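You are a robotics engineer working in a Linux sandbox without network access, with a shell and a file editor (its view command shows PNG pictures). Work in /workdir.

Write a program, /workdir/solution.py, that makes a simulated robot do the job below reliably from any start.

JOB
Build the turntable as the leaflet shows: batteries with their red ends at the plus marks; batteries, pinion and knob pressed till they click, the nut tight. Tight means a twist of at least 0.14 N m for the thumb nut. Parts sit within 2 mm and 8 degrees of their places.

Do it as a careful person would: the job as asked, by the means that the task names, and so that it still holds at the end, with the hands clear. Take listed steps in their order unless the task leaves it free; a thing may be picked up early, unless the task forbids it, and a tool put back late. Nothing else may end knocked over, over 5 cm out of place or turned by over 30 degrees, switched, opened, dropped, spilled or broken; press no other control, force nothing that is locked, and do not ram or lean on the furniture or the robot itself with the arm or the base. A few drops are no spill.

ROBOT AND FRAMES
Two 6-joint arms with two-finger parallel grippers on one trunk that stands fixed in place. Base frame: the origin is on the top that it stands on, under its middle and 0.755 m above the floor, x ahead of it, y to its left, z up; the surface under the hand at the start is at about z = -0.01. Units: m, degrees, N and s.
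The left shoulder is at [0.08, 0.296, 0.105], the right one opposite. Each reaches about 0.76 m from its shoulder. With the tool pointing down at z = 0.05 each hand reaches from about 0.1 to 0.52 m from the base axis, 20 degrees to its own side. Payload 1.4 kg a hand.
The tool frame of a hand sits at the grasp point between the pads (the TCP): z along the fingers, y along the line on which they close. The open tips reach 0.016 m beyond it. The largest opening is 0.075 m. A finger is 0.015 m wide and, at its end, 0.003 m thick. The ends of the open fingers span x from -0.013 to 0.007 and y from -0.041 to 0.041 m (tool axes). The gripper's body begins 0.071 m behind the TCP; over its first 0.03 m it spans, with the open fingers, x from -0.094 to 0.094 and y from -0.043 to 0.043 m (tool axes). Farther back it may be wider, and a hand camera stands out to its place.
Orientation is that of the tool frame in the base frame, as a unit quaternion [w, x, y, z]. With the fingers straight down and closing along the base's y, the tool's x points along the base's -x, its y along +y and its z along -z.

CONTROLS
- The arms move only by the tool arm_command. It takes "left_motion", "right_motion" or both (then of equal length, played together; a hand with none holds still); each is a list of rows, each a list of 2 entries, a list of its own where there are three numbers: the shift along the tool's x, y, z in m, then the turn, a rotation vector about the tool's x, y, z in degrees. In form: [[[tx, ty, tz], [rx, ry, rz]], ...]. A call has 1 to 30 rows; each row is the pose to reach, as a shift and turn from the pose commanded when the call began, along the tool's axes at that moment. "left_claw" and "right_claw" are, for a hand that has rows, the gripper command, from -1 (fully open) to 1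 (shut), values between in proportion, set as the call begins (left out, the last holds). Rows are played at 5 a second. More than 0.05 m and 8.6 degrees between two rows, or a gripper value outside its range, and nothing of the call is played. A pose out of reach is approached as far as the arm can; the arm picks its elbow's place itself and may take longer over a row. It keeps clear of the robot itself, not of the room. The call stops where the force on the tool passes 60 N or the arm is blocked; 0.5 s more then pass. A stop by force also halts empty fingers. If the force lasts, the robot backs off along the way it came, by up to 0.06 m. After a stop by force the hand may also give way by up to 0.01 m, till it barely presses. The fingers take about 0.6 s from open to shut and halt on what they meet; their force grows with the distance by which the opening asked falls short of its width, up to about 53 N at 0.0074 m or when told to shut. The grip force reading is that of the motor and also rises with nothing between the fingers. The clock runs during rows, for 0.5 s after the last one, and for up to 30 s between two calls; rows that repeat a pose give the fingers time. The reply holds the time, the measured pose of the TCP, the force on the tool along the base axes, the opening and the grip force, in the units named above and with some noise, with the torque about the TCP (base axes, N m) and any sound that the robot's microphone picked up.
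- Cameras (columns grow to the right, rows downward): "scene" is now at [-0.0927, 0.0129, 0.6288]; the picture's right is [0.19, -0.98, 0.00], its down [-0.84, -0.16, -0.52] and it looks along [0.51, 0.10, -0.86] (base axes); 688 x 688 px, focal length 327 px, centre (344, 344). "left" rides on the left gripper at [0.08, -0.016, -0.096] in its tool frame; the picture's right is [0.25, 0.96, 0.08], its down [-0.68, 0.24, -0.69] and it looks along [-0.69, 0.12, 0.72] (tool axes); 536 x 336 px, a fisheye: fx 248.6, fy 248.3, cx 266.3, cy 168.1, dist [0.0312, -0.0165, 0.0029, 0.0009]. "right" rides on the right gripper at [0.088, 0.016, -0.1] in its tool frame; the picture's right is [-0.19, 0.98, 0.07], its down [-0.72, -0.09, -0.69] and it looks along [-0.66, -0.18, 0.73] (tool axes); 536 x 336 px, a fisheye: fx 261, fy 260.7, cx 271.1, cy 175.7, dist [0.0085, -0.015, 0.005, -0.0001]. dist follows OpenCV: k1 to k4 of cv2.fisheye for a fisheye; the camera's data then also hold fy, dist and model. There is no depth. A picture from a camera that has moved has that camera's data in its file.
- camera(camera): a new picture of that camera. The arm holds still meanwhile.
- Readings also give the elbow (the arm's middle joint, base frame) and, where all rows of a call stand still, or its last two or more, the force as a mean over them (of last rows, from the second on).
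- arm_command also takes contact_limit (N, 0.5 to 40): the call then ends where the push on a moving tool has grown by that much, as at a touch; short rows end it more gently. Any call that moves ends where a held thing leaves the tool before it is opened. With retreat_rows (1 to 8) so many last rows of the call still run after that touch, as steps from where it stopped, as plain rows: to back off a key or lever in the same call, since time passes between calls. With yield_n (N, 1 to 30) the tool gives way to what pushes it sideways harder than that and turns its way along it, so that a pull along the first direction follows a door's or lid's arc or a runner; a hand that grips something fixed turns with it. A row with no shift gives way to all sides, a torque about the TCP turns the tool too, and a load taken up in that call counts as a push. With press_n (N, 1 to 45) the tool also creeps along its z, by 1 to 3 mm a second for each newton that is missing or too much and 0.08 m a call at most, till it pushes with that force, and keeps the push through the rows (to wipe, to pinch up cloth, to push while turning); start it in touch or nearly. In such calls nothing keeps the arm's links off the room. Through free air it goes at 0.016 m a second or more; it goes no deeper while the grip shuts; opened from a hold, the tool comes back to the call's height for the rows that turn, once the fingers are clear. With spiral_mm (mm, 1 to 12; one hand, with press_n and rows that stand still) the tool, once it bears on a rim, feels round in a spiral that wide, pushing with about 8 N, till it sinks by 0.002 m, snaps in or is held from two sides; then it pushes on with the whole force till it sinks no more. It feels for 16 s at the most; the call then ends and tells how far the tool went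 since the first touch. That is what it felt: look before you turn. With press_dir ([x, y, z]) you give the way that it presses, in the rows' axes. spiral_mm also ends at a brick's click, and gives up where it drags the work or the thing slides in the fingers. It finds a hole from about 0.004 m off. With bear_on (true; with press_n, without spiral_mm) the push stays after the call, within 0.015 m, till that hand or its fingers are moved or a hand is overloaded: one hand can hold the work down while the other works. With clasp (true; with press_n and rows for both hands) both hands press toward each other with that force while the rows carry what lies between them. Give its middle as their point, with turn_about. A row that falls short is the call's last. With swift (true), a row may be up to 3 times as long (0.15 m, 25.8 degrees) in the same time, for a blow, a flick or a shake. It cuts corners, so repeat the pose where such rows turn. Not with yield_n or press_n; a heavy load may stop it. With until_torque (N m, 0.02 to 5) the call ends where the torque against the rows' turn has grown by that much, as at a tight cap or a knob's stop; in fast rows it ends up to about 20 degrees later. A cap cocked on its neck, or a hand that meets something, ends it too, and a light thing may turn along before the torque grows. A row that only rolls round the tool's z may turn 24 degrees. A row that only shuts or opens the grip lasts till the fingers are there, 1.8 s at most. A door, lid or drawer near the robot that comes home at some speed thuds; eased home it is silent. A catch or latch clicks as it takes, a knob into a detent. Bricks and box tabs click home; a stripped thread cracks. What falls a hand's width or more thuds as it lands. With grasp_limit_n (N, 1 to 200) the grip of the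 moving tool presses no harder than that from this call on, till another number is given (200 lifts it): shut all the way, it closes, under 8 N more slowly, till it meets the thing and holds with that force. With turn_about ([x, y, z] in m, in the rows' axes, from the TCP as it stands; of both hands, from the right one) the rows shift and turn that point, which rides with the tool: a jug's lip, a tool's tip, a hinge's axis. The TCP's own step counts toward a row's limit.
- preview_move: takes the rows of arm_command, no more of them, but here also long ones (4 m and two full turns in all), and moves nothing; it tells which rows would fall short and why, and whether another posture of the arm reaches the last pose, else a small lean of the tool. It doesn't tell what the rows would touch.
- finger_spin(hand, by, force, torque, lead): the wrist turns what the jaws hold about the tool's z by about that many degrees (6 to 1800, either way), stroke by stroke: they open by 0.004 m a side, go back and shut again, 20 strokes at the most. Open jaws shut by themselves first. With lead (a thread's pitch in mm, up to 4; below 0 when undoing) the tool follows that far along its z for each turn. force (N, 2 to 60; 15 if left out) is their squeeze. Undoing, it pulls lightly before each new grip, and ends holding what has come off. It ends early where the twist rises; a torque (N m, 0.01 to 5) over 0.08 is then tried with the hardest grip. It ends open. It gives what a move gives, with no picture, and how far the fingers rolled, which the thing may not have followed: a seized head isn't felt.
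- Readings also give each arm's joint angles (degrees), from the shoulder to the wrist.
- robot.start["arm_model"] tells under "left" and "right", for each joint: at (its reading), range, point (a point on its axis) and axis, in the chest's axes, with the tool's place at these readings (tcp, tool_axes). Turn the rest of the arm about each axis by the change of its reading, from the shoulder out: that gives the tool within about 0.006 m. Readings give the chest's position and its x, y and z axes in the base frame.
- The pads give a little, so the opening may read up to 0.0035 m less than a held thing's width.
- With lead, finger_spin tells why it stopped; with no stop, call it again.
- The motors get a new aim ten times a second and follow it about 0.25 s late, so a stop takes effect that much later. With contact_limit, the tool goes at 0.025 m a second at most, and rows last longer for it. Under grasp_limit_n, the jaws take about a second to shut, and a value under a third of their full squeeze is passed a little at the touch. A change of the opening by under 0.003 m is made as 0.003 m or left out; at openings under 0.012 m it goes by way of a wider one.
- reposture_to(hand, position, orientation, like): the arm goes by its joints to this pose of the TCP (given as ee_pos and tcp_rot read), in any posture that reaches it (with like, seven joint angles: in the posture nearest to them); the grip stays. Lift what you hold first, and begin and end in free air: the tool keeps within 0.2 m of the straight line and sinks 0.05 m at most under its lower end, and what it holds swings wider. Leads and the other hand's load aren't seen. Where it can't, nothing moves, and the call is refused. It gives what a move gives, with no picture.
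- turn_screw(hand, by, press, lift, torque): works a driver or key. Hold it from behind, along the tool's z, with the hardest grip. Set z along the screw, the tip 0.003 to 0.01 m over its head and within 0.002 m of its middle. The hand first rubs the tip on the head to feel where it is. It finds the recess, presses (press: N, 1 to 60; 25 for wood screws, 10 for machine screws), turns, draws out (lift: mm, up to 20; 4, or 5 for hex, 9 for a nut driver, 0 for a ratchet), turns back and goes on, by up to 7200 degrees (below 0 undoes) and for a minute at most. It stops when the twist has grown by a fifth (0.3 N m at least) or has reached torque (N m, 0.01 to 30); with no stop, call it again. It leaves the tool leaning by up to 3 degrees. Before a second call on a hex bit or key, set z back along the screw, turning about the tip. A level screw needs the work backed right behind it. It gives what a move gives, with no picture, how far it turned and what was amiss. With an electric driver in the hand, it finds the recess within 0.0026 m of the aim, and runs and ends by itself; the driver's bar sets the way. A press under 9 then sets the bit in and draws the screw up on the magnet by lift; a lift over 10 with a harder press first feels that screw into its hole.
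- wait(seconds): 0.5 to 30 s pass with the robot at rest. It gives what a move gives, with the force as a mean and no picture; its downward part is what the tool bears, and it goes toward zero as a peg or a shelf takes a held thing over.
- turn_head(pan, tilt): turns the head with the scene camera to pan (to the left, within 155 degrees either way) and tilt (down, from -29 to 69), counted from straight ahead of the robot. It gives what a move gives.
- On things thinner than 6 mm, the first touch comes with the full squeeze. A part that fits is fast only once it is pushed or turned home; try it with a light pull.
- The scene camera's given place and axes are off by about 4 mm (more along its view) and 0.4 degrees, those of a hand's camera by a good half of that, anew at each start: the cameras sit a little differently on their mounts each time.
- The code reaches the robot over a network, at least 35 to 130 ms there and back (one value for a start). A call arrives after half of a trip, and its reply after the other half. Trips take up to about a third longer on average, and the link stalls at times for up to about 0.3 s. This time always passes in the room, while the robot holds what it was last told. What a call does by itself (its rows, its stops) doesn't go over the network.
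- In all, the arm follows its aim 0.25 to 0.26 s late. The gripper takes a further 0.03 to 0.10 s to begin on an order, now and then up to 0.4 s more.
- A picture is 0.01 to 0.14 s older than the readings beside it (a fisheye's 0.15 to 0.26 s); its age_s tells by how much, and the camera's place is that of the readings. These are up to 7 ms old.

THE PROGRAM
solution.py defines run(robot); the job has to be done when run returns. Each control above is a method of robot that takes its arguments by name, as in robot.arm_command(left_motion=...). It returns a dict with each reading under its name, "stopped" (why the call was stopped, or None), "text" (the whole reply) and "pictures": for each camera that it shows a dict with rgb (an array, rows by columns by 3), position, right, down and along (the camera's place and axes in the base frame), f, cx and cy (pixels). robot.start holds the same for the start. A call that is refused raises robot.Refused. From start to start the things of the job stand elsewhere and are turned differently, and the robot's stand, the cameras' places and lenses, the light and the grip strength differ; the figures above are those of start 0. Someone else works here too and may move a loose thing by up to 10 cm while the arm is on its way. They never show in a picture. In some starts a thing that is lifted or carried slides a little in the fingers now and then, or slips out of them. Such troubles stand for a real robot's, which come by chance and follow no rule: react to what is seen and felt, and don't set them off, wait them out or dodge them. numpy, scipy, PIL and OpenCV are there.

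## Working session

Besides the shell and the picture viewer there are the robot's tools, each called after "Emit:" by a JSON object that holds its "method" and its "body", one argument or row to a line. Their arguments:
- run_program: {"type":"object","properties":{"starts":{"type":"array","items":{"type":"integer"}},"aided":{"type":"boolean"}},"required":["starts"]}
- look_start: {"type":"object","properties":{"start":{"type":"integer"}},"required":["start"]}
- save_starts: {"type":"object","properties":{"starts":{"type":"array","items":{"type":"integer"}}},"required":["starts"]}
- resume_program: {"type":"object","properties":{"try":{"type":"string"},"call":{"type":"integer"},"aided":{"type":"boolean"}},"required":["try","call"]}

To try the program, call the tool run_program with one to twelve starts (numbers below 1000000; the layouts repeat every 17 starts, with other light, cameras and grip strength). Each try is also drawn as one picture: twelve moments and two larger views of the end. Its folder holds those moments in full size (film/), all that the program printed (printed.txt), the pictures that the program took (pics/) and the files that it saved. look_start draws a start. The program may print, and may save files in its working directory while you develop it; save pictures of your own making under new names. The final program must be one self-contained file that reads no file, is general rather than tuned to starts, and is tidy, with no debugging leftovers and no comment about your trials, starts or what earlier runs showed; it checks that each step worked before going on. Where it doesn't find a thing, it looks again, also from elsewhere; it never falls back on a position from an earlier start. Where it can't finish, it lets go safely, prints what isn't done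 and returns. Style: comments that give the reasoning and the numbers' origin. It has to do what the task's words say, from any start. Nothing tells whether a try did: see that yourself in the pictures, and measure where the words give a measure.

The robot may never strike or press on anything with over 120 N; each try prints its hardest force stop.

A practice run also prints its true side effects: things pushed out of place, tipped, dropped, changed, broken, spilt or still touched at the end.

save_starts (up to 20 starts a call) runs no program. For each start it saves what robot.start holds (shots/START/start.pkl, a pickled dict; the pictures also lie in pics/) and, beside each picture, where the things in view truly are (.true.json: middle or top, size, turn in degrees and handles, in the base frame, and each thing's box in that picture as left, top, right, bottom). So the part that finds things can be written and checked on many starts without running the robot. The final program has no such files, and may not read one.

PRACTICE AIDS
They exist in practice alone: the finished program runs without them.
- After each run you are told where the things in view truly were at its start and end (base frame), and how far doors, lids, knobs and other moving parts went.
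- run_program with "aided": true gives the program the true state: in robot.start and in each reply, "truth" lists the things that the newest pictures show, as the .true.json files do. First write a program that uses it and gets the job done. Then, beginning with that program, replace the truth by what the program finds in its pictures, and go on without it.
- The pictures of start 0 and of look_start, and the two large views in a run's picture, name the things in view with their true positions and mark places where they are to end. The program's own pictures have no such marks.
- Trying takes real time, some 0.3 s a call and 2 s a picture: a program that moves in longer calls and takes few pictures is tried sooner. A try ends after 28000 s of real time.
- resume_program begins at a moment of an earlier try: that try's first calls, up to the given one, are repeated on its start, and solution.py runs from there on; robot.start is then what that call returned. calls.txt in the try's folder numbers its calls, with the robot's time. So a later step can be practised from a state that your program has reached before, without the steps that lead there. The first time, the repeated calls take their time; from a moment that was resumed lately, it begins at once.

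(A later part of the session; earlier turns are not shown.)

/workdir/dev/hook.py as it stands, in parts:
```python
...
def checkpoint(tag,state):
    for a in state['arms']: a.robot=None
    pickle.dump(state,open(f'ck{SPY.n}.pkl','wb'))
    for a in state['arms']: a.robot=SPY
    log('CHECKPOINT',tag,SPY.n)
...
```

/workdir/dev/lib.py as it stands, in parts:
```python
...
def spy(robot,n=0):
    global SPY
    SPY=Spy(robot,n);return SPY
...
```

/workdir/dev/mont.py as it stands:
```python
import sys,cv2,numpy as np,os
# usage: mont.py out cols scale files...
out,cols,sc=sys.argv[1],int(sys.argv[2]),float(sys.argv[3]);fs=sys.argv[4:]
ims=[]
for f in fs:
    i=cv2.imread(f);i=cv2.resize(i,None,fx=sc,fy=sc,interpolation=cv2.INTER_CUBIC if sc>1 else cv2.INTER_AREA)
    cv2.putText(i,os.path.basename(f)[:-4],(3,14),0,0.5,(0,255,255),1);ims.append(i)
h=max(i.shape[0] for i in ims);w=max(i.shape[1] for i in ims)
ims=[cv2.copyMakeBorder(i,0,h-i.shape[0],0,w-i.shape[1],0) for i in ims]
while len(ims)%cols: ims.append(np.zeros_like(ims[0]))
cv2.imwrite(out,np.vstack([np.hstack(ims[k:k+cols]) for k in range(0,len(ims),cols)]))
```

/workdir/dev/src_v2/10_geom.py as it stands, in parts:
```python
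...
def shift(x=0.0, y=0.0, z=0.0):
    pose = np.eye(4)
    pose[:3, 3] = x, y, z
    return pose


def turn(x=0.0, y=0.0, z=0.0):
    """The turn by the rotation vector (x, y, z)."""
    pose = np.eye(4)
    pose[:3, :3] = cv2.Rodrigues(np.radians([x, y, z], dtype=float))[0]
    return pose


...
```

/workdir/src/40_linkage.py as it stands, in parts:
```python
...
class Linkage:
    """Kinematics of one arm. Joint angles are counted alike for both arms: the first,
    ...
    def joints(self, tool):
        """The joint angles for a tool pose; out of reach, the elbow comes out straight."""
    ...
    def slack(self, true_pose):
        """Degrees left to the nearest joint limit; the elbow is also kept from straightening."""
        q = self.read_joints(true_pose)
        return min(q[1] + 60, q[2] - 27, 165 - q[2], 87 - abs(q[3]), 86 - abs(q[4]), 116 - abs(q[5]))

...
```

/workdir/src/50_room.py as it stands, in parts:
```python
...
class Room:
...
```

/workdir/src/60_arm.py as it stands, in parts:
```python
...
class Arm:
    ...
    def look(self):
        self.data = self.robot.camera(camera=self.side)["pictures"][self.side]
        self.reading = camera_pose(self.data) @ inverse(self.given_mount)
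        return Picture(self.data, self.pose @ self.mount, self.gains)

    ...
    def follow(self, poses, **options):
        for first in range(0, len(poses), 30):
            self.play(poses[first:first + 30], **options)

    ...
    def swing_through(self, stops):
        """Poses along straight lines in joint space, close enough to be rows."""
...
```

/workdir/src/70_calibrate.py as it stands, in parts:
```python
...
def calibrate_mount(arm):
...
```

```bash
cd /workdir && cat dev/lib.py dev/hook.py dev/exp.py dev/exp2.py; cat dev/l dev/lp; cat solution.py
```

```text
# dev access to the sources as one namespace
import glob,os,sys,pickle,time,json
os.environ.setdefault('OPENBLAS_NUM_THREADS','1')
for _f in sorted(glob.glob('/workdir/src/*.py'))+['/workdir/dev/hook.py']: exec(compile(open(_f).read(),_f,'exec'))
campose=camera_pose;readpose=read_pose
def spy(robot,n=0):
    global SPY
    SPY=Spy(robot,n);return SPY
def shots(f):
    f=open(f,'rb');out=[]
    while True:
        try: out.append(pickle.load(f))
        except Exception: return out
def save(f,rgb):
    if rgb.dtype!=np.uint8: rgb=np.clip(rgb*255,0,255).astype(np.uint8)
    cv2.imwrite(f,rgb[...,::-1] if rgb.ndim==3 else rgb)
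def draw(pic,items,size=420,pad=14,box=None,text=None,both=False):
    """items: list of pixel arrays"""
    allp=np.vstack(items) if box is None else np.array(box,float)
    if not len(allp): allp=np.array([[0,0],[536,336]])
    c=(allp.min(0)+allp.max(0))/2;h=(allp.max(0)-allp.min(0)).max()/2+pad;k=size/(2*h)
    M=np.array([[k,0,size/2-k*c[0]],[0,k,size/2-k*c[1]]])
    im=np.clip(cv2.warpAffine(pic.rgb,M,(size,size),flags=cv2.INTER_CUBIC)*255,0,255).astype(np.uint8);raw=im.copy()
    for px,col in zip(items,[(0,255,0),(255,0,255),(0,255,255),(255,255,0)]*9):
        for p in px: cv2.circle(im,tuple(((p*k+M[:,2])*16).astype(int).tolist()),12,col,-1,cv2.LINE_AA,4)
    if text: cv2.putText(im,text,(3,14),0,.45,(255,255,0),1)
    return np.hstack([raw,im]) if both else im
def tile(ims,cols):
    ims=list(ims)
    while len(ims)%cols: ims.append(np.zeros_like(ims[0]))
    return np.vstack([np.hstack(ims[k:k+cols]) for k in range(0,len(ims),cols)])
exec(compile(open('/workdir/dev/exp.py').read(),'exp.py','exec'))
exec(compile(open('/workdir/dev/exp2.py').read(),'exp2.py','exec'))
# dev harness: logging, call counting, checkpoints
import sys,pickle,time,os
np.set_printoptions(precision=2,suppress=True,linewidth=220)
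_KNOWN=('t:','left_','right_','chest','left joints','right joints','head pan')
class Spy:
    def __init__(s,robot,n=0):
        s.r=robot;s.start=robot.start;s.Refused=robot.Refused;s.n=n;s.truth=robot.start.get('truth');s.log=open('log.txt','w',buffering=1);s.t=0;s.last=robot.start;s.shots=open('shots.pk','wb')
    def __getattr__(s,name):
        f=getattr(s.r,name)
        def call(**kw):
            d=f(**kw);s.n+=1
            if name=='camera':
                s.truth=d.get('truth');p=dict(d['pictures'][kw['camera']]);p.update(cam=kw['camera'],n=s.n,truth=s.truth,read={k:v for k,v in s.last.items() if k not in('pictures','truth','text')});pickle.dump(p,s.shots);s.shots.flush()
                print(f'  #{s.n} camera {kw["camera"]}',file=s.log);return d
            if name=='preview_move': print(f'  #{s.n} preview',d['text'].replace('\n',' | ')[:300],file=s.log);return d
            s.last=d;s.t=d['t']
            side=kw.get('hand') or ('right' if 'right_motion' in kw else 'left');rows=kw.get(side+'_motion')
            o={k.replace(side+'_',''):(round(v,2) if isinstance(v,float) else np.round(v,2).tolist() if isinstance(v,list) else v) for k,v in kw.items() if 'motion' not in k}
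            extra=' | '.join(l for l in d['text'].split('\n') if l and not l.startswith(_KNOWN) and not l.startswith('truth'))
            print(f'  #{s.n} t{d["t"]} {side[0]} {name if not rows else len(rows)}',np.round(np.array(rows[-1][0])*1e3,1) if rows else '',o or '','->',np.array(d[side+'_ee_pos'])*1e3,'F',d[side+'_wrist_force'],'w',round(d[side+'_gripper_width']*1e3,1),d[side+'_gripper_force'],d['stopped'] or '',extra[:400],file=s.log)
            return d
        return call
def log(*a): print(*a,file=SPY.log)
def true_pose_of(t,kind):
    if kind is BATTERY: return shift(*t['centre'])@turn(z=t['yaw'])@turn(y=90)@shift(z=-.025)
    h={'motor':32,'pinion':12,'blue gear':14,'yellow gear':14,'red gear':17.5,'ball post':45.5,'platter':22,'speed knob':16,'thumb nut':15}[kind.name]
    return shift(*t['centre'])@turn(z=t['yaw'])@shift(z=-h/2e3)
def overlay(name,pic,bodies,others=(),centre=None,half=70,size=560):
    pts=[Outline(pic,b[0],b[1],[*others,*[c for c in bodies if c is not b]]).pixels for b in bodies]
    c=pic.pixels(np.array(centre));k=size/(2*half);M=np.array([[k,0,size/2-k*c[0]],[0,k,size/2-k*c[1]]])
    im=np.clip(cv2.warpAffine(pic.rgb,M,(size,size),flags=cv2.INTER_CUBIC)*255,0,255).astype(np.uint8)
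    for px,col in zip(pts,[(0,255,0),(255,0,255),(0,255,255),(255,255,0)]*9):
        for p in px: cv2.circle(im,tuple(((p*k+M[:,2])*16).astype(int).tolist()),12,col,-1,cv2.LINE_AA,4)
    im=np.ascontiguousarray(im[::-1,::-1]);cv2.putText(im,f'{SPY.n} {name}',(3,14),0,.5,(255,255,0),1)
    cv2.imwrite(f'o{SPY.n:04d}_{name.replace(" ","_")}.jpg',im[...,::-1])
def checkpoint(tag,state):
    for a in state['arms']: a.robot=None
    pickle.dump(state,open(f'ck{SPY.n}.pkl','wb'))
    for a in state['arms']: a.robot=SPY
    log('CHECKPOINT',tag,SPY.n)
KINDS_BY_NAME={k.name:k for k in list(globals().values()) if isinstance(k,Kind)}
def _kind(n): return KINDS_BY_NAME[n]
Kind.__reduce__=lambda s:(_kind,(s.name,)) if KINDS_BY_NAME[s.name] is s else (Kind,(s.name,s.solids,s.width,s.top,s.depth,s.square))
# experiments; executed in lib's namespace
KINDS={k.name:k for k in(BATTERY,MOTOR,PINION,BLUE_GEAR,YELLOW_GEAR,RED_GEAR,POST,PLATTER,KNOB,NUT)}
def setup(robot):
    room=Room();L=Arm(robot,'left',room);R=Arm(robot,'right',room)
    T=robot.start['truth']
    for t in T:
        if t['name'] in KINDS: room.parts.append(Part(KINDS[t['name']],true_pose_of(t,KINDS[t['name']]),None))
    calibrate_mount(L);calibrate_mount(R)
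    L.follow(L.swing_through([L.pose,placed(DOWN,[.2,.42,.14]),placed(DOWN,[.27,.18,.14])]));L.look()
    h=[t for t in T+robot.truth if t['name']=='turntable housing'][0]
    room.housing=shift(*h['centre'][:2],h['foot_top_z'][0])@turn(z=h['yaw']+90);room.solids=housing_solids((-1,-1,-1));log('true housing',h)
    room.fixtures=apply(room.housing,[(.028+.15*a,y,.265*a) for a in np.linspace(0,1,25) for y in np.linspace(.11,.53,40)])
    calibrate_links(L,10,True)
    log('H',room.housing.pose[:3,3]*1e3,L.gains)
    return dict(arms=[L,R],room=room)
def grip_pose(kind,lean,along=None):
    """tool in part frame"""
    if kind is BATTERY: s=25 if along is None else along
    else: s=kind.top-kind.depth+5*np.cos(np.radians(lean))+7*abs(np.sin(np.radians(lean)))
    return shift(z=s*MM)@DOWN@turn(y=lean)@shift(z=-.011)
def best_pose(arm,part,pose,grip,width,spins=None,extra=lambda t:0):
    sp=Space(arm,part);c=[]
    for phi in (range(0,360,6 if part.kind is BATTERY else 10) if spins is None else spins):
        t=pose@turn(z=phi)@grip
        if t[2,2]>-.7: continue
        c.append((sp.cost(t,width)+.3*(arm.links.joints(t)[5]/100)**2+(angle_between(t[:3,2],-UP)/20)**2+extra(t),phi,t))
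    b=min(c,key=lambda x:x[0]);log('pose cost',round(b[0],2),b[1],'gap',round(sp.gap(b[2],width)*1e3,1),'tilt',angle_between(b[2][:3,2],-UP).round(),arm.links.joints(b[2]));return b
def see(arm,part,pic,doubt,reach=0,name='see'):
    others=[arm.hand,*arm.room.bodies(part)];g=part.pose
    if length(g[:2,3]-arm.room.housing.pose[:2,3])<.2: others.append((arm.room.solids,arm.room.housing))
    f=Fit(pic,part.kind.solids,g,doubt,others,(6,4,2.5),slid(pic,part.kind.solids,g,others,reach) if reach else g)
    log(name,part.kind.name,'world',(f.pose[:3,3]-g[:3,3])*1e3,difference(g,f.pose)[3:],round(f.support,2),f.count)
    part.pose=f.pose;part.doubt=np.linalg.inv(f.weight+np.linalg.inv(doubt))
    overlay(name,pic,[(part.kind.solids,f.pose),(arm.room.solids,arm.room.housing)],[arm.hand,*arm.room.bodies(part)],part.middle,200 if part.kind is PLATTER else 70)
    return f
def truth_of(part):
    c=[t for t in SPY.truth or [] if t['name']==part.kind.name]
    if c:
        t=min(c,key=lambda t:length(t['centre']-part.middle));h=[t for t in SPY.truth if t['name']=='turntable housing']
        rel=apply(inverse(shift(*h[0]['centre'][:2],h[0]['foot_top_z'][0])@turn(z=h[0]['yaw']+90)),t['centre'])*1e3 if h else None
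        log('TRUTH',t['name'],t['centre'],t['yaw'],t['tilt'],t['foot_top_z'],'in housing',rel,h and (h[0]['centre'],h[0]['yaw']))
def pick(arm,part,leans=(0,),extra=lambda t:0):
    k=part.kind;w=k.width+14
    _,phi,t,g=min([(*best_pose(arm,part,part.pose,grip_pose(k,a),w,(0,90,180,270) if k is RED_GEAR else None,extra),grip_pose(k,a)) for a in leans],key=lambda x:x[0])
    G=turn(z=phi)@g
    side=max([shift(z=.06)@t@shift(y=y) for y in(-.05,.05)],key=lambda p:-Space(arm).cost(p,w,.02))
    arm.travel(side);arm.open(w);see(arm,part,arm.look(),spread(4,2,.5,.5 if k is BATTERY else 2,part.pose),12)
    arm.slide(shift(z=.04)@part.pose@G);see(arm,part,arm.look(),part.doubt+spread(.5,.5,.2,2,part.pose))
    arm.settle(shift(z=.012+k.depth*MM*(k is not BATTERY)/2)@part.pose@G,1);arm.settle(part.pose@G,.8,3)
    see(arm,part,arm.look(),part.doubt+spread(.5,.5,.2,1,part.pose));truth_of(part)
    arm.play([arm.pose]*5,0)
    arm.grip=inverse(arm.pose)@part.pose;arm.grip[1,3]-=apply(arm.grip,UP*k.height/2)[1];arm.held=part
    arm.slide(shift(z=.04)@arm.pose)
    in_hand(arm,arm.look());truth_of(part)
def in_hand(arm,pic):
    part=arm.held;part.pose=arm.pose@arm.grip;A=np.kron(np.eye(2),arm.grip[:3,:3])
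    see(arm,part,pic,A.T@np.diag(np.square([1.5,.7,.5,.5,1,.5]))@A,name='held');arm.grip=inverse(arm.pose)@part.pose;log('grip',apply(arm.grip,UP*part.kind.height/2)*1e3,arm.grip[:3,2])
def above(arm,seat,rise,spins=None,extra=lambda t:0):
    part=arm.held;room=arm.room
    _,phi,t=best_pose(arm,part,room.housing.pose@seat,inverse(arm.grip),part.kind.width+5,spins,extra);seat=seat@turn(z=phi)
    goal=lambda h:room.housing.pose@shift(z=h)@seat@inverse(arm.grip)
    arm.travel(goal(rise+.022));arm.settle(goal(rise+.017),1.2,3)
    return goal,seat
def peck(arm,goal,entry,offset=(0,0),tol=.45):
    part=arm.held;room=arm.room
    def pt(): return apply(arm.grip,UP*(.025 if part.kind is BATTERY else 0))
    def tgt(h): return apply(goal(h),pt())+np.r_[offset,0]*MM
    for h in(12,9,6):
        e=arm.steer(pt(),tgt(entry+h*MM));log('    e',h,e*1e3)
    arm.play([arm.pose]);pic=arm.look();H=sight_housing(arm,pic)
    if H is not None: room.place_housing(H)
    in_hand(arm,pic)
    for i,h in enumerate((4,2.5,2,2,2,2,2,2,2,2,2,2)):
        e=arm.steer(pt(),tgt(entry+h*MM));log('    e',h,e*1e3)
        if i and length(e[:2])<tol*MM: break
    for h in(0,-2,-4):
        e=arm.steer(pt(),tgt(entry+h*MM));log('    e',h,e*1e3)
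    return pt()
def report(arm,part,seat):
    pic=arm.look();H=sight_housing(arm,pic)
    if H is not None: arm.room.place(arm.room.housing,H)
    if arm.held: in_hand(arm,pic)
    else: see(arm,part,pic,spread(1,2,2,2,part.pose))
    log('SEAT',apply(inverse(arm.room.housing.pose),part.pose[:3,3])*1e3-seat[:3,3]*1e3,difference(arm.room.housing.pose@seat,part.pose)[3:]);truth_of(part)
def at(xy,z): return shift(xy[0]*MM,xy[1]*MM,z*MM)
def let_go(arm,seat,up=.04):
    part=arm.held;arm.held=None;arm.play([arm.pose]*3,part.kind.width+5);arm.slide(arm.pose@shift(z=-up));report(arm,part,seat);part.seat=seat
def loose(room,kind): return [p for p in room.parts if p.kind is kind and p.seat is None]
def resume(robot,f):
    n=int(f.split('ck')[-1][:-4]);r=spy(robot,n);st=pickle.load(open('/workdir/runs/'+f,'rb'))
    for p in st['room'].parts: p.kind=_kind(p.kind.name)
    for a in st['arms']: a.robot=r;a.note(r.start)
    return r,st

def fit_in(L,st,part,seat,entry,forces,leans=(0,),spins=None):
    if not L.held: pick(L,part,leans)
    goal,seat=above(L,seat,entry,spins);checkpoint('above',st)
    pt=peck(L,goal,entry);report(L,part,seat);checkpoint('pecked',st)
    for f in forces:
        rest=shift(z=goal(0)[2,3]-L.pose[2,3])@L.pose
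        if f: L.press(rest,pt,-f*UP)
        else: L.slide(rest,.004)
        log(difference(goal(0),L.pose));report(L,part,seat)
        if 'heard' in L.reply['text']: break
    let_go(L,seat,.05);checkpoint('done',st)
def peckmap(L,room,xy,entry,n=45,R=1.6,centre=(0,0)):
    part=L.held;out=[]
    pic=L.look();room.place_housing(sight_housing(L,pic));in_hand(L,pic);pt=L.grip[:3,3].copy();G=L.grip.copy()
    for i in range(n):
        o=np.array(centre)+R*np.sqrt(i/n)*np.array([np.cos(i*2.4),np.sin(i*2.4)])
        tg=lambda h:apply(room.housing,np.r_[np.array(xy)+o,entry+h]*MM)
        rel=lambda:apply(inverse(room.housing.pose),apply(L.pose,pt))*1e3-np.r_[xy,entry]
        tr=[]
        for h in(7,4,2,0,-2): L.steer(pt,tg(h));tr.append(rel())
        F=L.force[2];L.play([L.pose]);pic=L.look();H=sight_housing(L,pic)
        v=apply(inverse(H),apply(L.pose,pt))*1e3-np.r_[xy,entry]
        t=[t for t in SPY.truth if t['name']==part.kind.name][0]
        log('PECK',i,o,tr[2],tr[3],tr[4],'vis',v,F,t['centre'],t['tilt']);out.append((o,tr,v,F,t['centre']))
    pickle.dump(out,open('pecks.pkl','wb'));L.steer(pt,tg(12));in_hand(L,L.look())
def measure(arm,xy,entry):
    room=arm.room;pic=arm.look();H=sight_housing(arm,pic)
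    if H is not None: room.place_housing(H)
    in_hand(arm,pic)
    return apply(inverse(room.housing.pose),arm.held.pose[:3,3])*1e3-np.r_[xy,entry],pic
def peck2(arm,xy,entry,n=30,stop=True,deep=5):
    room=arm.room;part=arm.held
    off,pic=measure(arm,xy,entry);log('start',off)
    g=np.stack(np.meshgrid(*[np.arange(-4,4.1,.25)]*2),-1);belief=1/(1+(g**2).sum(-1)/1.)**2
    side=np.cross(UP,unit((arm.pose[:3,3]-arm.links.base)*[1,1,0]))
    move=np.r_[0,0,-deep]-off;aim=np.zeros(2)
    for i in range(n):
        end=shift(*room.housing.pose[:3,:3]@move*MM)@arm.pose
        arm.play([shift(*(h*UP+s*side)*MM)@end for h,s in((10,0),(16,0),(17,4),(14,2),(11,0),(8,0),(5,0),(2.5,0),(0,0),(0,0))])
        rd=(arm.pose[:3,3]-end[:3,3])*1e3;F=arm.force[2]
        off,pic=measure(arm,xy,entry);raw=off.copy()
        t=[t for t in SPY.truth if t['name']==part.kind.name];t=min(t,key=lambda t:length(t['centre']-part.middle))
        if off[2]<-2.5:
            log('PECK IN',i,aim,raw,rd,F,t['centre'],t['tilt'])
            if stop: return True
            move=np.zeros(3);continue
        ray=unit(part.pose[:3,3]-pic.eye);d=-off[2]/ray[2]*ray
        arm.grip=inverse(arm.pose)@shift(*d*MM)@part.pose;off=off+d@room.housing.pose[:3,:3]
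        log('PECK   ',i,aim,off[:2],'raw',raw,rd,F,t['centre'],t['tilt'])
        belief*=1-.7*np.exp(-((g-off[:2])**2).sum(-1)/.5)
        last=aim;aim=g.reshape(-1,2)[cv2.GaussianBlur(belief,(0,0),2).argmax()]
        move=np.r_[aim-last+(1 if i==0 else .6)*(last-off[:2]),0]
def peck3(arm,xy,entry,n=25,deep=4.5):
    room=arm.room;part=arm.held
    off,pic=measure(arm,xy,entry);log('start',off)
    g=np.stack(np.meshgrid(*[np.arange(-4,4.1,.25)]*2),-1);belief=1/(1+(g**2).sum(-1)/1.)**2
    side=np.cross(UP,unit((arm.pose[:3,3]-arm.links.base)*[1,1,0]))
    def stroke(move):
        end=shift(*room.housing.pose[:3,:3]@move*MM)@arm.pose
        arm.play([shift(*(h*UP+s*side)*MM)@end for h,s in((10,0),(16,0),(17,4),(14,2),(11,0),(8,0),(5,0),(2.5,0),(0,0),(0,0))])
    rel=lambda:apply(inverse(room.housing.pose),part.pose[:3,3])*1e3-np.r_[xy,entry]
    stroke([0,0,4]-off);off,pic=measure(arm,xy,entry);log('PECK hover',off)
    move=[0,0,-2]-off;aim=np.zeros(2)
    for i in range(n):
        stroke(move);lag=0;zs=[rel()[2]];land=rel()
        while lag<1.7 and zs[-1]>-deep:
            arm.play([shift(z=-.0025)@arm.pose]*2);zs.append(rel()[2]);lag+=2.5+zs[-1]-zs[-2]
        F=arm.force[2];off,pic=measure(arm,xy,entry);raw=off.copy()
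        t=[t for t in SPY.truth if t['name']==part.kind.name];t=min(t,key=lambda t:length(t['centre']-part.middle))
        if off[2]<-deep+1:
            log('PECK IN',i,aim,land,raw,np.array(zs),F,t['centre'],t['tilt']);return True
        ray=unit(part.pose[:3,3]-pic.eye);d=-off[2]/ray[2]*ray
        arm.grip=inverse(arm.pose)@shift(*d*MM)@part.pose;off=off+d@room.housing.pose[:3,:3]
        log('PECK   ',i,aim,off[:2],'raw',raw,np.array(zs),F,t['centre'],t['tilt'])
        belief*=1-.7*np.exp(-((g-off[:2])**2).sum(-1)/.5)
        last=aim;aim=g.reshape(-1,2)[cv2.GaussianBlur(belief,(0,0),2).argmax()]
        move=np.r_[aim-last+(1 if i==0 else .6)*(last-off[:2]),lag]
def put(L,st,part,xy,z,entry,forces=(),spins=None,tag='',release=True):
    if not L.held: pick(L,part)
    seat=at(xy,z);above(L,seat,(entry-z)*MM,spins);checkpoint('above '+tag,st)
    if not peck3(L,xy,entry): raise Trouble(tag)
    checkpoint('in '+tag,st);room=L.room
    rel=lambda:apply(inverse(room.housing.pose),part.pose[:3,3])*1e3-np.r_[xy,z]
    lag=0
    while lag<3:
        r=rel();L.play([shift(*room.housing.pose[:3,:3]@np.r_[-.5*r[:2],-3]*MM)@L.pose]*2);lag=max(0,lag+3+rel()[2]-r[2]);log('SINK',rel(),lag,L.force)
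    L.play([shift(z=lag*MM)@L.pose]*2);report(L,part,seat)
    for f in forces:
        L.press(L.pose,L.grip[:3,3],-f*UP);h='heard' in L.reply['text'];log('PRESS',f,h);report(L,part,seat)
        if h: break
    if release: let_go(L,seat,.05)
    checkpoint('done '+tag,st)
# experiments on the new core
def convert(st):
    old=st['room'];room=Room();room.housing=Part(Kind('housing',housing_solids((-1,)*3),square=True),old.housing@shift(z=MM))
    room.parts=[room.housing]+old.parts;room.fixtures=old.fixtures;room.level=room.housing.pose[2,3]
    for p in old.parts:
        if p.seat is not None: p.seat=shift(z=-MM)@p.seat
        if p.kind is RED_GEAR: p.seat=placed(turn(z=heading((inverse(old.housing)@p.pose)[:3,0])),p.seat[:3,3])
    H=shift(.334,.18,0)@turn(z=4)
    room.walls=np.array([np.r_[n,-n@H[:3,3]-d] for n,d in((H[:3,0],.177),(-H[:3,1],.595),(H[:3,1],.595))])
    st['room']=room
    for a in st['arms']: a.room=room
    return st
def resume(robot,f):
    n=int(f.split('ck')[-1][:-4]);r=spy(robot,n);st=pickle.load(open('/workdir/runs/'+f,'rb'))
    if not isinstance(st['room'].housing,Part): convert(st)
    for a in st['arms']: a.robot=r;a.note(r.start)
    return r,st
def see(arm,part,pic,doubt,reach=0,name='see'):
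    f=sight(arm,part,pic,doubt,reach);part.pose=f.pose;part.doubt=f.doubt;h=arm.room.housing
    overlay(name,pic,[(part.kind.solids,f.pose),(h.kind.solids,h.pose)],[arm.hand,*[(p.kind.solids,p.pose) for p in arm.room.parts if p is not part and p is not h]],part.middle,240 if part.kind is PLATTER else 70)
    return f
def sight_housing(arm,pic):
    f=sight(arm,arm.room.housing,pic,spread(2,2,.4,.4));return f.pose if f.support>.55 and f.count>40 else None
def measure(arm,xy,entry):
    room=arm.room;pic=arm.look();H=sight_housing(arm,pic)
    if H is not None: room.place(room.housing,H)
    in_hand(arm,pic)
    return apply(inverse(room.housing.pose),arm.held.pose[:3,3])*1e3-np.r_[xy,entry],pic
def lower(arm,dist):
    lag=0;z0=arm.pose[2,3]
    while lag<3.5 and z0-arm.pose[2,3]<dist:
        z=arm.pose[2,3];arm.play([shift(z=-.004)@arm.pose]*2);lag=max(0,lag*.7+4+(arm.pose[2,3]-z)/MM);log('SINK',arm.pose[2,3],lag,arm.force)
    arm.play([shift(z=lag*MM)@arm.pose]*2)
def ferry(R,part,xy,z):
    pick(R,part);_,phi,t=best_pose(R,part,shift(*xy,z),inverse(R.grip),part.kind.width+14)
    R.travel(shift(z=.05)@t);R.slide(shift(z=.016)@t);lower(R,.04);R.held=None;R.open(part.kind.width+14);R.slide(shift(z=.06)@R.pose)
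    see(R,part,R.look(),spread(3,3,2,3));truth_of(part)
#!/bin/bash
# newest run's log from the first checkpoint on
d=$(ls -d /workdir/runs/* | tail -1); echo $d; grep -v "camera" $d/log.txt | cut -c1-${1:-260}
#!/bin/bash
/workdir/dev/l ${1:-200} | grep "PECK\|heard\|SEAT\|TRUTH\|CHECK\|PRESS\|SINK\|^pose cost" | sed 's/ (\[0.*//'
import sys;sys.path.insert(0,'/workdir/dev')
from lib import *
def run(robot):
    robot,st=resume(robot,'026_start15/ck655.pkl');L,R=st['arms'];room=st['room'];N=L.held
    P=[p for p in room.parts if p.kind is PLATTER][0]
    L.play([shift(z=.003)@L.pose]*2);L.held=None
    c=P.pose[:3,3].copy();base=placed(L.pose,np.r_[c[:2],L.pose[2,3]]);sp=Space(L,N)
    A=[a for a in range(-180,181,8) if sp.cost(about(c,turn(z=a))@base,40)<3];log('PECK range',A[0],A[-1])
    def rep(tag):
        L.look();truth_of(N);log('PECK',tag,L.force,L.reply['left_moment'],L.width,heading(L.pose[:3,0]),L.pose[:3,3]*1e3)
    def spin(start,by,**kw):
        L.play([about(c,turn(z=a))@shift(z=min(a,0)/360e3)@start for a in steps(0,abs(by),8)[1:]*np.sign(by)],**kw)
    spin(L.pose,A[0]);rep('first');turned=-A[0]
    for i in range(14):
        L.open(40);spin(L.pose,A[-1]-A[0]);L.settle(shift(z=-turned/360e3)@about(c,turn(z=A[-1]))@base,1,3)
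        L.play([L.pose]*4,0,grasp_limit_n=15)
        if i>=8: checkpoint('gripped',st)
        try: spin(L.pose,A[0]-A[-1],until_torque=.12)
        except Trouble as e: log('PECK stop',e);rep(i);break
        turned+=A[-1]-A[0];rep(i)
    L.play([L.pose]*3,0,grasp_limit_n=200)
    for i in range(8): L.play([about(c,turn(z=-.7))@L.pose]*3);rep('tight')
```

View /workdir/start0/pics/000_scene.png

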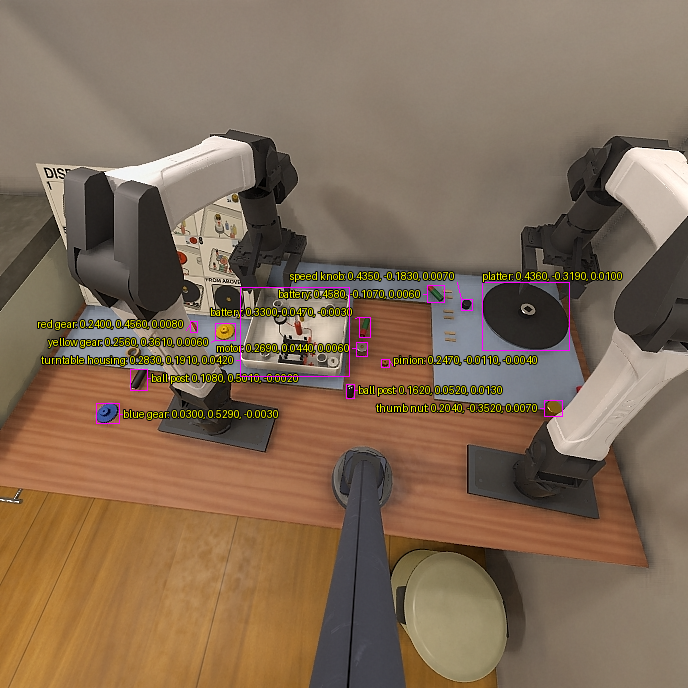

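```bash
cd /workdir; grep -n "def balance_white" -A22 dev/src_v2/*.py | cut -d- -f3- | head -40; cat dev/lay.py; python dev/lay.py 0 1 3 4 5 6 7 9 11 12 13 14 15
```

```text
dev/src_v2/70_calibrate.py:41:def balance_white(arm, picture, housing):
    """Sets the camera's gains so that the housing's floor comes out as WHITE."""
    floor = np.array(list(itertools.product(range(-90, 91, 6), range(-90, 91, 6), [FLOOR]))) * MM
    points = apply(housing, floor)
    depth, _ = cast_rays([arm.hand, (arm.room.solids, housing)], picture.eye, unit(points - picture.eye))
    pixels = picture.pixels(points)
    clear = picture.shows(pixels) & (depth > length(points - picture.eye) - MM)
    arm.gains = arm.gains * WHITE / np.percentile(picture.sample(pixels[None, clear])[0], 70, axis=0)


def solve_links(arm, free_housing):
    """Fits the arm's errors, and if asked the pose of the level housing, to its sightings."""
    links, room = arm.links, arm.room
    level = placed(turn(z=heading(room.housing[:3, 0])), room.housing[:3, 3])

    def housing(values):
        return nudged(level, np.r_[values[-4:-1], 0, 0, values[-1]])

    def misfit(values):
        # Backlash and the fit leave about 1 mm and 0.2 degrees in each sighting.
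        errors = [difference(links.true_pose(reading, values[:-4]), housing(values) @ inverse(seen))
                  / [1, 1, 1, 0.2, 0.2, 0.2] for reading, seen in arm.sightings]
        return np.r_[np.ravel(errors), (values[:-4] - links.USUAL) / links.SPREAD,
import pickle,json,glob,numpy as np,sys,os
np.set_printoptions(precision=3,suppress=True)
for s in sys.argv[1:]:
    if not os.path.exists(f'shots/{s}/start.pkl'): continue
    d=pickle.load(open(f'shots/{s}/start.pkl','rb'))
    p=d['pictures']['scene']
    print('==',s,int(s)%17,p['position'],p['f'],d.get('head pan, tilt'),d['left_ee_pos'],d['right_ee_pos'])
    print('  '+'; '.join(f"{t['name'][:7]} {t['centre']} {t.get('yaw')} {t.get('tilt') or ''}" for t in json.load(open(f'shots/{s}/pics/000_scene.true.json'))['things']))
== 0 0 [-0.093  0.013  0.629] 326.8 [10.8, 58.9] [0.2978, 0.2435, 0.1243] [0.3985, -0.2967, 0.1271]
  motor [0.269, 0.044, 0.006] 108.0 ; blue ge [0.03, 0.529, -0.003] -86.0 ; yellow  [0.256, 0.361, 0.006] 21.0 ; red gea [0.24, 0.456, 0.008] -11.0 ; ball po [0.162, 0.052, 0.013] 113.0 ; ball po [0.177, 0.381, 0.022] 61.0 ; ball po [0.191, 0.437, 0.022] 87.0 ; ball po [0.108, 0.501, -0.002] -89.0 90; platter [0.436, -0.319, 0.01] 137.0 ; pinion [0.247, -0.011, -0.004] -47.0 ; battery [0.458, -0.107, 0.006] 42.0 ; battery [0.237, -0.413, 0.006] -1.0 ; battery [0.33, 0.047, -0.003] 174.0 ; thumb n [0.204, -0.352, 0.007] -64.0 ; speed k [0.435, -0.183, 0.007] -17.0 ; turntab [0.283, 0.191, 0.042] -85.0 
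== 1 1 [-0.052  0.693  1.013] 720.9 None [0.304, 0.2973, 0.1311] [0.3967, -0.2969, 0.1215]
  motor [0.222, -0.169, 0.017] -23.0 ; blue ge [0.302, 0.289, 0.008] 42.0 ; yellow  [0.295, 0.52, 0.008] 59.0 ; red gea [0.312, 0.416, 0.01] 83.0 ; ball po [0.241, 0.299, 0.024] -21.0 ; ball po [0.234, 0.343, 0.024] 42.0 ; ball po [0.211, 0.423, 0.024] -79.0 ; ball po [0.16, 0.507, 0.015] 77.0 ; platter [0.431, -0.347, 0.012] 42.0 ; pinion [0.35, -0.031, -0.002] 134.0 ; battery [0.303, -0.424, 0.008] 150.0 ; battery [0.207, -0.356, 0.008] -78.0 ; battery [0.377, -0.17, 0.008] -55.0 ; thumb n [0.284, -0.314, 0.009] 37.0 ; speed k [0.247, -0.445, 0.009] -131.0 ; turntab [0.33, 0.136, 0.044] -90.0 
== 3 3 [-0.285  0.988  1.189] 914.9 None [0.3042, 0.2969, 0.1304] [0.3867, -0.2212, 0.1216]
  motor [0.158, -0.159, 0.006] 79.0 ; blue ge [0.303, 0.336, 0.006] -69.0 ; yellow  [0.29, 0.549, 0.006] -67.0 ; red gea [0.298, 0.402, 0.008] 101.0 ; ball po [0.243, 0.348, 0.022] 74.0 ; ball po [0.22, 0.294, 0.022] -37.0 ; ball po [0.242, 0.428, 0.022] 138.0 ; ball po [0.198, 0.448, 0.022] -27.0 ; platter [0.43, -0.371, 0.01] -149.0 ; pinion [0.196, -0.208, 0.005] 2.0 ; battery [0.188, -0.03, -0.003] 109.0 ; battery [0.378, -0.096, -0.003] 170.0 ; battery [0.372, -0.033, -0.003] -7.0 ; thumb n [0.241, -0.414, 0.007] -168.0 ; speed k [0.426, -0.205, 0.007] -69.0 ; turntab [0.313, 0.152, 0.042] -91.0 
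== 4 4 [-0.315  1.042  0.516] 619.5 None [0.165, 0.5398, 0.1353] [0.3035, -0.297, 0.1251]
  motor [0.298, 0.048, 0.008] -165.0 ; blue ge [0.224, 0.656, 0.008] 106.0 ; yellow  [0.284, 0.378, 0.008] 151.0 ; red gea [0.289, 0.438, 0.01] -70.0 ; ball po [0.209, 0.39, 0.024] -82.0 ; ball po [0.186, 0.419, 0.024] 13.0 ; ball po [0.206, 0.443, 0.024] 46.0 ; ball po [0.201, 0.62, 0.024] -111.0 ; platter [0.395, -0.33, 0.012] -42.0 ; pinion [0.139, -0.206, -0.002] -98.0 ; battery [0.26, -0.378, 0.009] 140.0 ; battery [0.472, -0.108, 0.009] -10.0 ; battery [0.376, -0.068, 0.0] -127.0 ; thumb n [0.161, -0.356, 0.005] 166.0 26; speed k [0.381, -0.01, 0.0] 85.0 ; turntab [0.425, 0.511, 0.134] -90.0 
== 5 5 [-0.277  0.672  1.374] 876.7 None [0.3011, 0.2969, 0.1436] [0.3035, -0.2968, 0.1259]
  motor [0.234, -0.182, 0.019] 41.0 ; blue ge [0.269, 0.332, 0.01] 159.0 ; yellow  [0.271, 0.554, 0.01] -147.0 ; red gea [0.296, 0.383, 0.011] -20.0 ; ball po [0.206, 0.323, 0.025] 130.0 ; ball po [0.226, 0.352, 0.025] -165.0 ; ball po [0.259, 0.44, 0.025] 140.0 ; ball po [0.328, 0.48, 0.025] 90.0 ; platter [0.41, -0.394, 0.014] 140.0 ; pinion [0.252, -0.007, 0.0] -14.0 ; battery [0.368, -0.1, 0.001] 60.0 ; battery [0.328, -0.006, 0.001] -29.0 ; battery [0.395, -0.037, 0.001] 131.0 ; thumb n [0.178, -0.287, 0.01] -8.0 ; speed k [0.161, -0.367, 0.011] 166.0 ; turntab [0.307, 0.143, 0.045] -94.0 
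== 6 6 [-0.256  1.29   0.883] 945.1 None [0.3886, 0.2203, 0.1158] [0.396, -0.2967, 0.1214]
  blue ge [0.259, 0.613, 0.007] 42.0 ; yellow  [0.293, 0.357, 0.007] -92.0 ; red gea [0.279, 0.456, 0.009] 46.0 ; ball po [0.191, 0.237, 0.023] 133.0 ; ball po [0.188, 0.439, 0.023] -144.0 ; ball po [0.189, 0.394, 0.023] -131.0 ; ball po [0.186, 0.559, 0.023] 111.0 ; platter [0.448, -0.3, 0.011] 122.0 ; pinion [0.16, -0.129, -0.003] 19.0 ; battery [0.395, -0.056, -0.002] 148.0 ; battery [0.194, -0.298, 0.006] 172.0 21; battery [0.51, 0.019, 0.007] 11.0 ; thumb n [0.279, -0.349, 0.007] 161.0 ; speed k [0.473, -0.023, 0.008] 135.0 ; blue ba [0.363, 0.152, 0.0] -89.0 ; turntab [0.312, 0.193, 0.043] -89.0 
== 7 7 [-0.287  1.005  0.564] 725.8 None [0.1858, 0.5388, 0.1402] [0.398, -0.2961, 0.1209]
  motor [0.215, -0.216, 0.018] 179.0 ; blue ge [0.228, 0.357, 0.009] -160.0 ; yellow  [0.181, 0.617, 0.009] -111.0 ; red gea [0.218, 0.444, 0.01] 118.0 ; ball po [0.17, 0.446, 0.025] -171.0 ; ball po [0.149, 0.238, 0.025] 152.0 ; ball po [0.172, 0.485, 0.025] -135.0 ; ball po [0.121, 0.629, 0.025] -87.0 ; platter [0.413, -0.301, 0.013] 82.0 ; pinion [0.267, -0.24, 0.008] -110.0 ; battery [0.495, -0.018, 0.009] 96.0 ; battery [0.205, -0.27, 0.009] -140.0 ; battery [0.449, -0.143, 0.009] 174.0 ; thumb n [0.372, 0.066, 0.0] -132.0 ; speed k [0.212, -0.317, 0.01] -34.0 ; turntab [0.358, 0.538, 0.134] -84.0 
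== 9 9 [-0.489  0.714  0.76 ] 636.3 None [0.1609, 0.5372, 0.1191] [0.3961, -0.2969, 0.122]
  motor [0.332, 0.054, 0.01] -10.0 ; blue ge [0.172, 0.65, 0.01] 82.0 ; yellow  [0.253, 0.368, 0.01] -70.0 ; red gea [0.246, 0.456, 0.011] 31.0 ; ball po [0.182, 0.372, 0.025] 116.0 ; ball po [0.176, 0.437, 0.025] 128.0 ; ball po [0.162, 0.481, 0.025] 65.0 ; ball po [0.183, 0.603, 0.025] -11.0 ; platter [0.43, -0.292, 0.014] 24.0 ; pinion [0.324, -0.13, 0.009] -8.0 ; battery [0.487, 0.024, 0.01] 4.0 ; battery [0.397, -0.064, 0.007] -86.0 15; battery [0.357, -0.018, 0.001] -98.0 ; thumb n [0.231, -0.346, 0.01] 97.0 ; speed k [0.236, -0.252, 0.011] -7.0 ; turntab [0.383, 0.549, 0.135] -84.0 
== 11 11 [-0.374  1.18   0.93 ] 929.4 None [0.3057, 0.2965, 0.1231] [0.3037, -0.2961, 0.1255]
  motor [0.18, -0.161, 0.02] -18.0 ; blue ge [0.262, 0.625, 0.011] -67.0 ; yellow  [0.268, 0.348, 0.011] 95.0 ; red gea [0.265, 0.42, 0.013] -42.0 ; ball po [0.225, 0.36, 0.027] -55.0 ; ball po [0.165, 0.234, 0.018] 6.0 ; ball po [0.204, 0.435, 0.027] -119.0 ; ball po [0.128, 0.497, 0.018] -37.0 ; platter [0.421, -0.343, 0.015] 143.0 ; pinion [0.248, 0.02, 0.001] 7.0 ; battery [0.353, -0.021, 0.002] -10.0 ; battery [0.478, -0.056, 0.011] -147.0 ; battery [0.42, -0.04, 0.011] -111.0 ; thumb n [0.189, -0.283, 0.012] 87.0 ; speed k [0.164, -0.339, 0.012] -121.0 ; turntab [0.298, 0.167, 0.047] -92.0 
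== 12 12 [-0.636  1.203  0.621] 889.5 None [0.0855, 0.5548, 0.1386] [0.3034, -0.2974, 0.1255]
  motor [0.232, 0.018, 0.008] -53.0 ; blue ge [0.25, 0.589, 0.008] 155.0 ; yellow  [0.21, 0.385, 0.008] -78.0 ; red gea [0.248, 0.45, 0.01] -14.0 ; ball po [0.229, 0.511, 0.024] 20.0 ; ball po [0.173, 0.447, 0.024] 170.0 ; ball po [0.175, 0.542, 0.024] 88.0 ; platter [0.334, -0.337, 0.012] -12.0 ; pinion [0.153, -0.024, -0.002] 144.0 ; battery [0.438, -0.131, 0.008] 113.0 ; battery [0.297, -0.059, -0.001] 17.0 ; battery [0.4, -0.035, 0.008] 85.0 ; thumb n [0.119, -0.354, 0.008] 0.0 ; speed k [0.161, -0.237, 0.009] 60.0 ; turntab [0.406, 0.506, 0.133] -93.0 ; pair of [0.098, 0.955, 0.19] None 
== 13 13 [-0.207  1.389  0.551] 945.1 None [0.3866, 0.2213, 0.134] [0.3864, -0.2218, 0.122]
  motor [0.344, -0.035, 0.01] -77.0 ; blue ge [0.128, 0.507, 0.001] -66.0 ; yellow  [0.205, 0.004, 0.001] 178.0 ; red gea [0.345, 0.389, 0.011] 173.0 ; ball po [0.244, 0.319, 0.025] -162.0 ; ball po [0.265, 0.433, 0.025] -9.0 ; ball po [0.226, 0.477, 0.001] -97.0 90; ball po [0.222, 0.509, 0.016] 165.0 ; platter [0.369, -0.355, 0.014] 26.0 ; pinion [0.384, -0.019, 0.0] -105.0 ; battery [0.52, -0.041, 0.01] -46.0 ; battery [0.383, -0.105, 0.001] -101.0 ; battery [0.437, -0.096, 0.009] 4.0 21; thumb n [0.272, -0.438, 0.01] -63.0 ; speed k [0.148, -0.321, 0.004] 88.0 90; turntab [0.341, 0.149, 0.045] -96.0 
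== 14 14 [-0.08   1.008  0.754] 700.4 None [0.3866, 0.2227, 0.136] [0.3037, -0.2969, 0.126]
  motor [0.153, -0.14, 0.018] 164.0 ; blue ge [0.307, 0.362, 0.009] 53.0 ; yellow  [0.286, 0.58, 0.009] 109.0 ; red gea [0.303, 0.449, 0.01] 132.0 ; ball po [0.224, 0.37, 0.025] 99.0 ; ball po [0.251, 0.431, 0.025] 46.0 ; ball po [0.219, 0.465, 0.025] 19.0 ; ball po [0.138, 0.56, 0.016] 92.0 ; platter [0.377, -0.33, 0.013] -20.0 ; pinion [0.28, -0.067, -0.001] 178.0 ; battery [0.477, 0.066, 0.009] 91.0 ; battery [0.364, -0.066, 0.0] -42.0 ; battery [0.378, 0.02, 0.0] 170.0 ; thumb n [0.2, -0.378, 0.009] -56.0 ; speed k [0.159, -0.264, 0.01] -146.0 ; blue ba [0.348, 0.154, 0.002] -94.0 
== 15 15 [-0.477  0.898  0.543] 615.3 None [0.161, 0.537, 0.1266] [0.3969, -0.2962, 0.1215]
  motor [0.298, 0.035, 0.01] 68.0 ; blue ge [0.072, 0.583, 0.001] -70.0 ; yellow  [0.236, 0.394, 0.01] 74.0 ; red gea [0.243, 0.458, 0.012] 129.0 ; ball po [0.182, 0.376, 0.026] 33.0 ; ball po [0.16, 0.412, 0.026] 126.0 ; ball po [0.149, 0.451, 0.026] 88.0 ; ball po [0.221, 0.578, 0.026] 123.0 ; platter [0.421, -0.283, 0.014] 73.0 ; pinion [0.188, -0.034, 0.0] -94.0 ; battery [0.459, 0.073, 0.01] -25.0 ; battery [0.162, 0.053, 0.001] -78.0 ; battery [0.378, 0.009, 0.001] -6.0 ; thumb n [0.22, -0.346, 0.011] -86.0 ; speed k [0.251, 0.029, 0.002] 50.0 ; turntab [0.384, 0.547, 0.136] -86.0 
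```

```bash
cd /workdir && python dev/mont.py /tmp/m.png 2 1 shots/0/pics/000_left.png shots/0/pics/000_right.png shots/12/pics/000_left.png shots/12/pics/000_right.png
```

```text
(no output)
```

View /tmp/m.png

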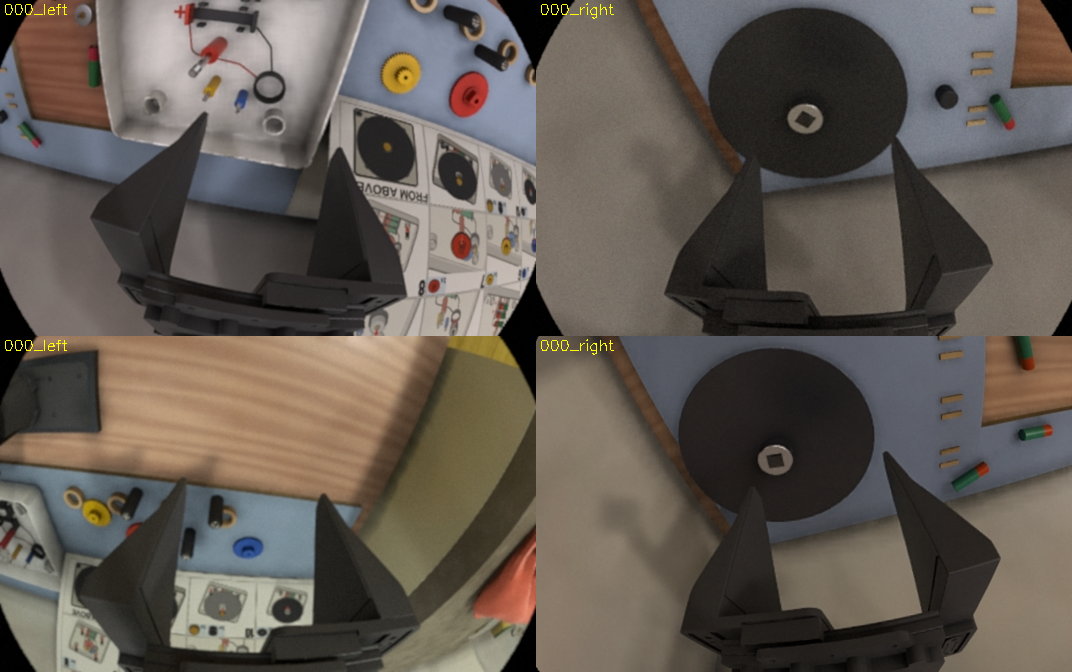

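```bash
cd /workdir && cat > solution.py <<'E'
import sys;sys.path.insert(0,'/workdir/dev')
from lib import *
def ring_pose(arm, swivel, yaw=0, pitch=0):
    return shift(*arm.links.base[:2], 0.15) @ turn(z=swivel) @ shift(0.2) @ turn(z=yaw) @ turn(y=pitch) @ DOWN
def run(robot):
    robot=spy(robot);room=Room();L=Arm(robot,'left',room);R=Arm(robot,'right',room)
    for a in (R,L):
        a.follow(a.swing_through([a.pose,ring_pose(a,a.links.joints(a.pose)[0])]));calibrate_mount(a)
    for a,views in((L,[(s,0) for s in(-70,-50,-25,0,25,50,75,100)]),(R,[(70,0),(50,0),(25,0),(0,0),(10,-45),(10,-90)])):
        for v in views:
            a.follow(a.swing_through([a.pose,ring_pose(a,*v)])+[ring_pose(a,*v)]);a.look()
    checkpoint('ring',dict(arms=[L,R],room=room))
E
python - <<'E'
import sys;sys.path.insert(0,'/workdir/dev')
from lib import *
for side in('left','right'):
  l=Linkage(side)
  for v in[(0,0,0),(70,0,0),(10,-45,0),(10,-90,0),(0,0,25)]:
    t=shift(*l.base[:2], 0.15) @ turn(z=v[0]) @ shift(0.2) @ turn(z=v[1]) @ turn(y=v[2]) @ DOWN
    print(side,v,l.slack(t),l.joints(t))
E
```

```text
left (0, 0, 0) 5.603908481459911 [  0.    -5.92 104.54  81.38  -0.     0.  ]
left (70, 0, 0) 5.6039084814598965 [ 70.    -5.92 104.54  81.38   0.     0.  ]
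left (10, -45, 0) 5.305786374032579 [  2.33  -8.25 106.57  81.68  -0.   -37.33]
left (10, -90, 0) 4.045333231029545 [ -2.41 -14.42 111.46  82.96  -0.   -77.59]
left (0, 0, 25) -12.172443792392485 [ 0.   15.24 90.94 98.83 -0.    0.  ]
right (0, 0, 0) 5.603908481459911 [  0.    -5.92 104.54  81.38  -0.     0.  ]
right (70, 0, 0) 5.6039084814598965 [ 70.    -5.92 104.54  81.38   0.    -0.  ]
right (10, -45, 0) 5.305786374032579 [  2.33  -8.25 106.57  81.68  -0.   -37.33]
right (10, -90, 0) 4.045333231029545 [ -2.41 -14.42 111.46  82.96  -0.   -77.59]
right (0, 0, 25) -12.172443792392485 [ 0.   15.24 90.94 98.83 -0.    0.  ]
```

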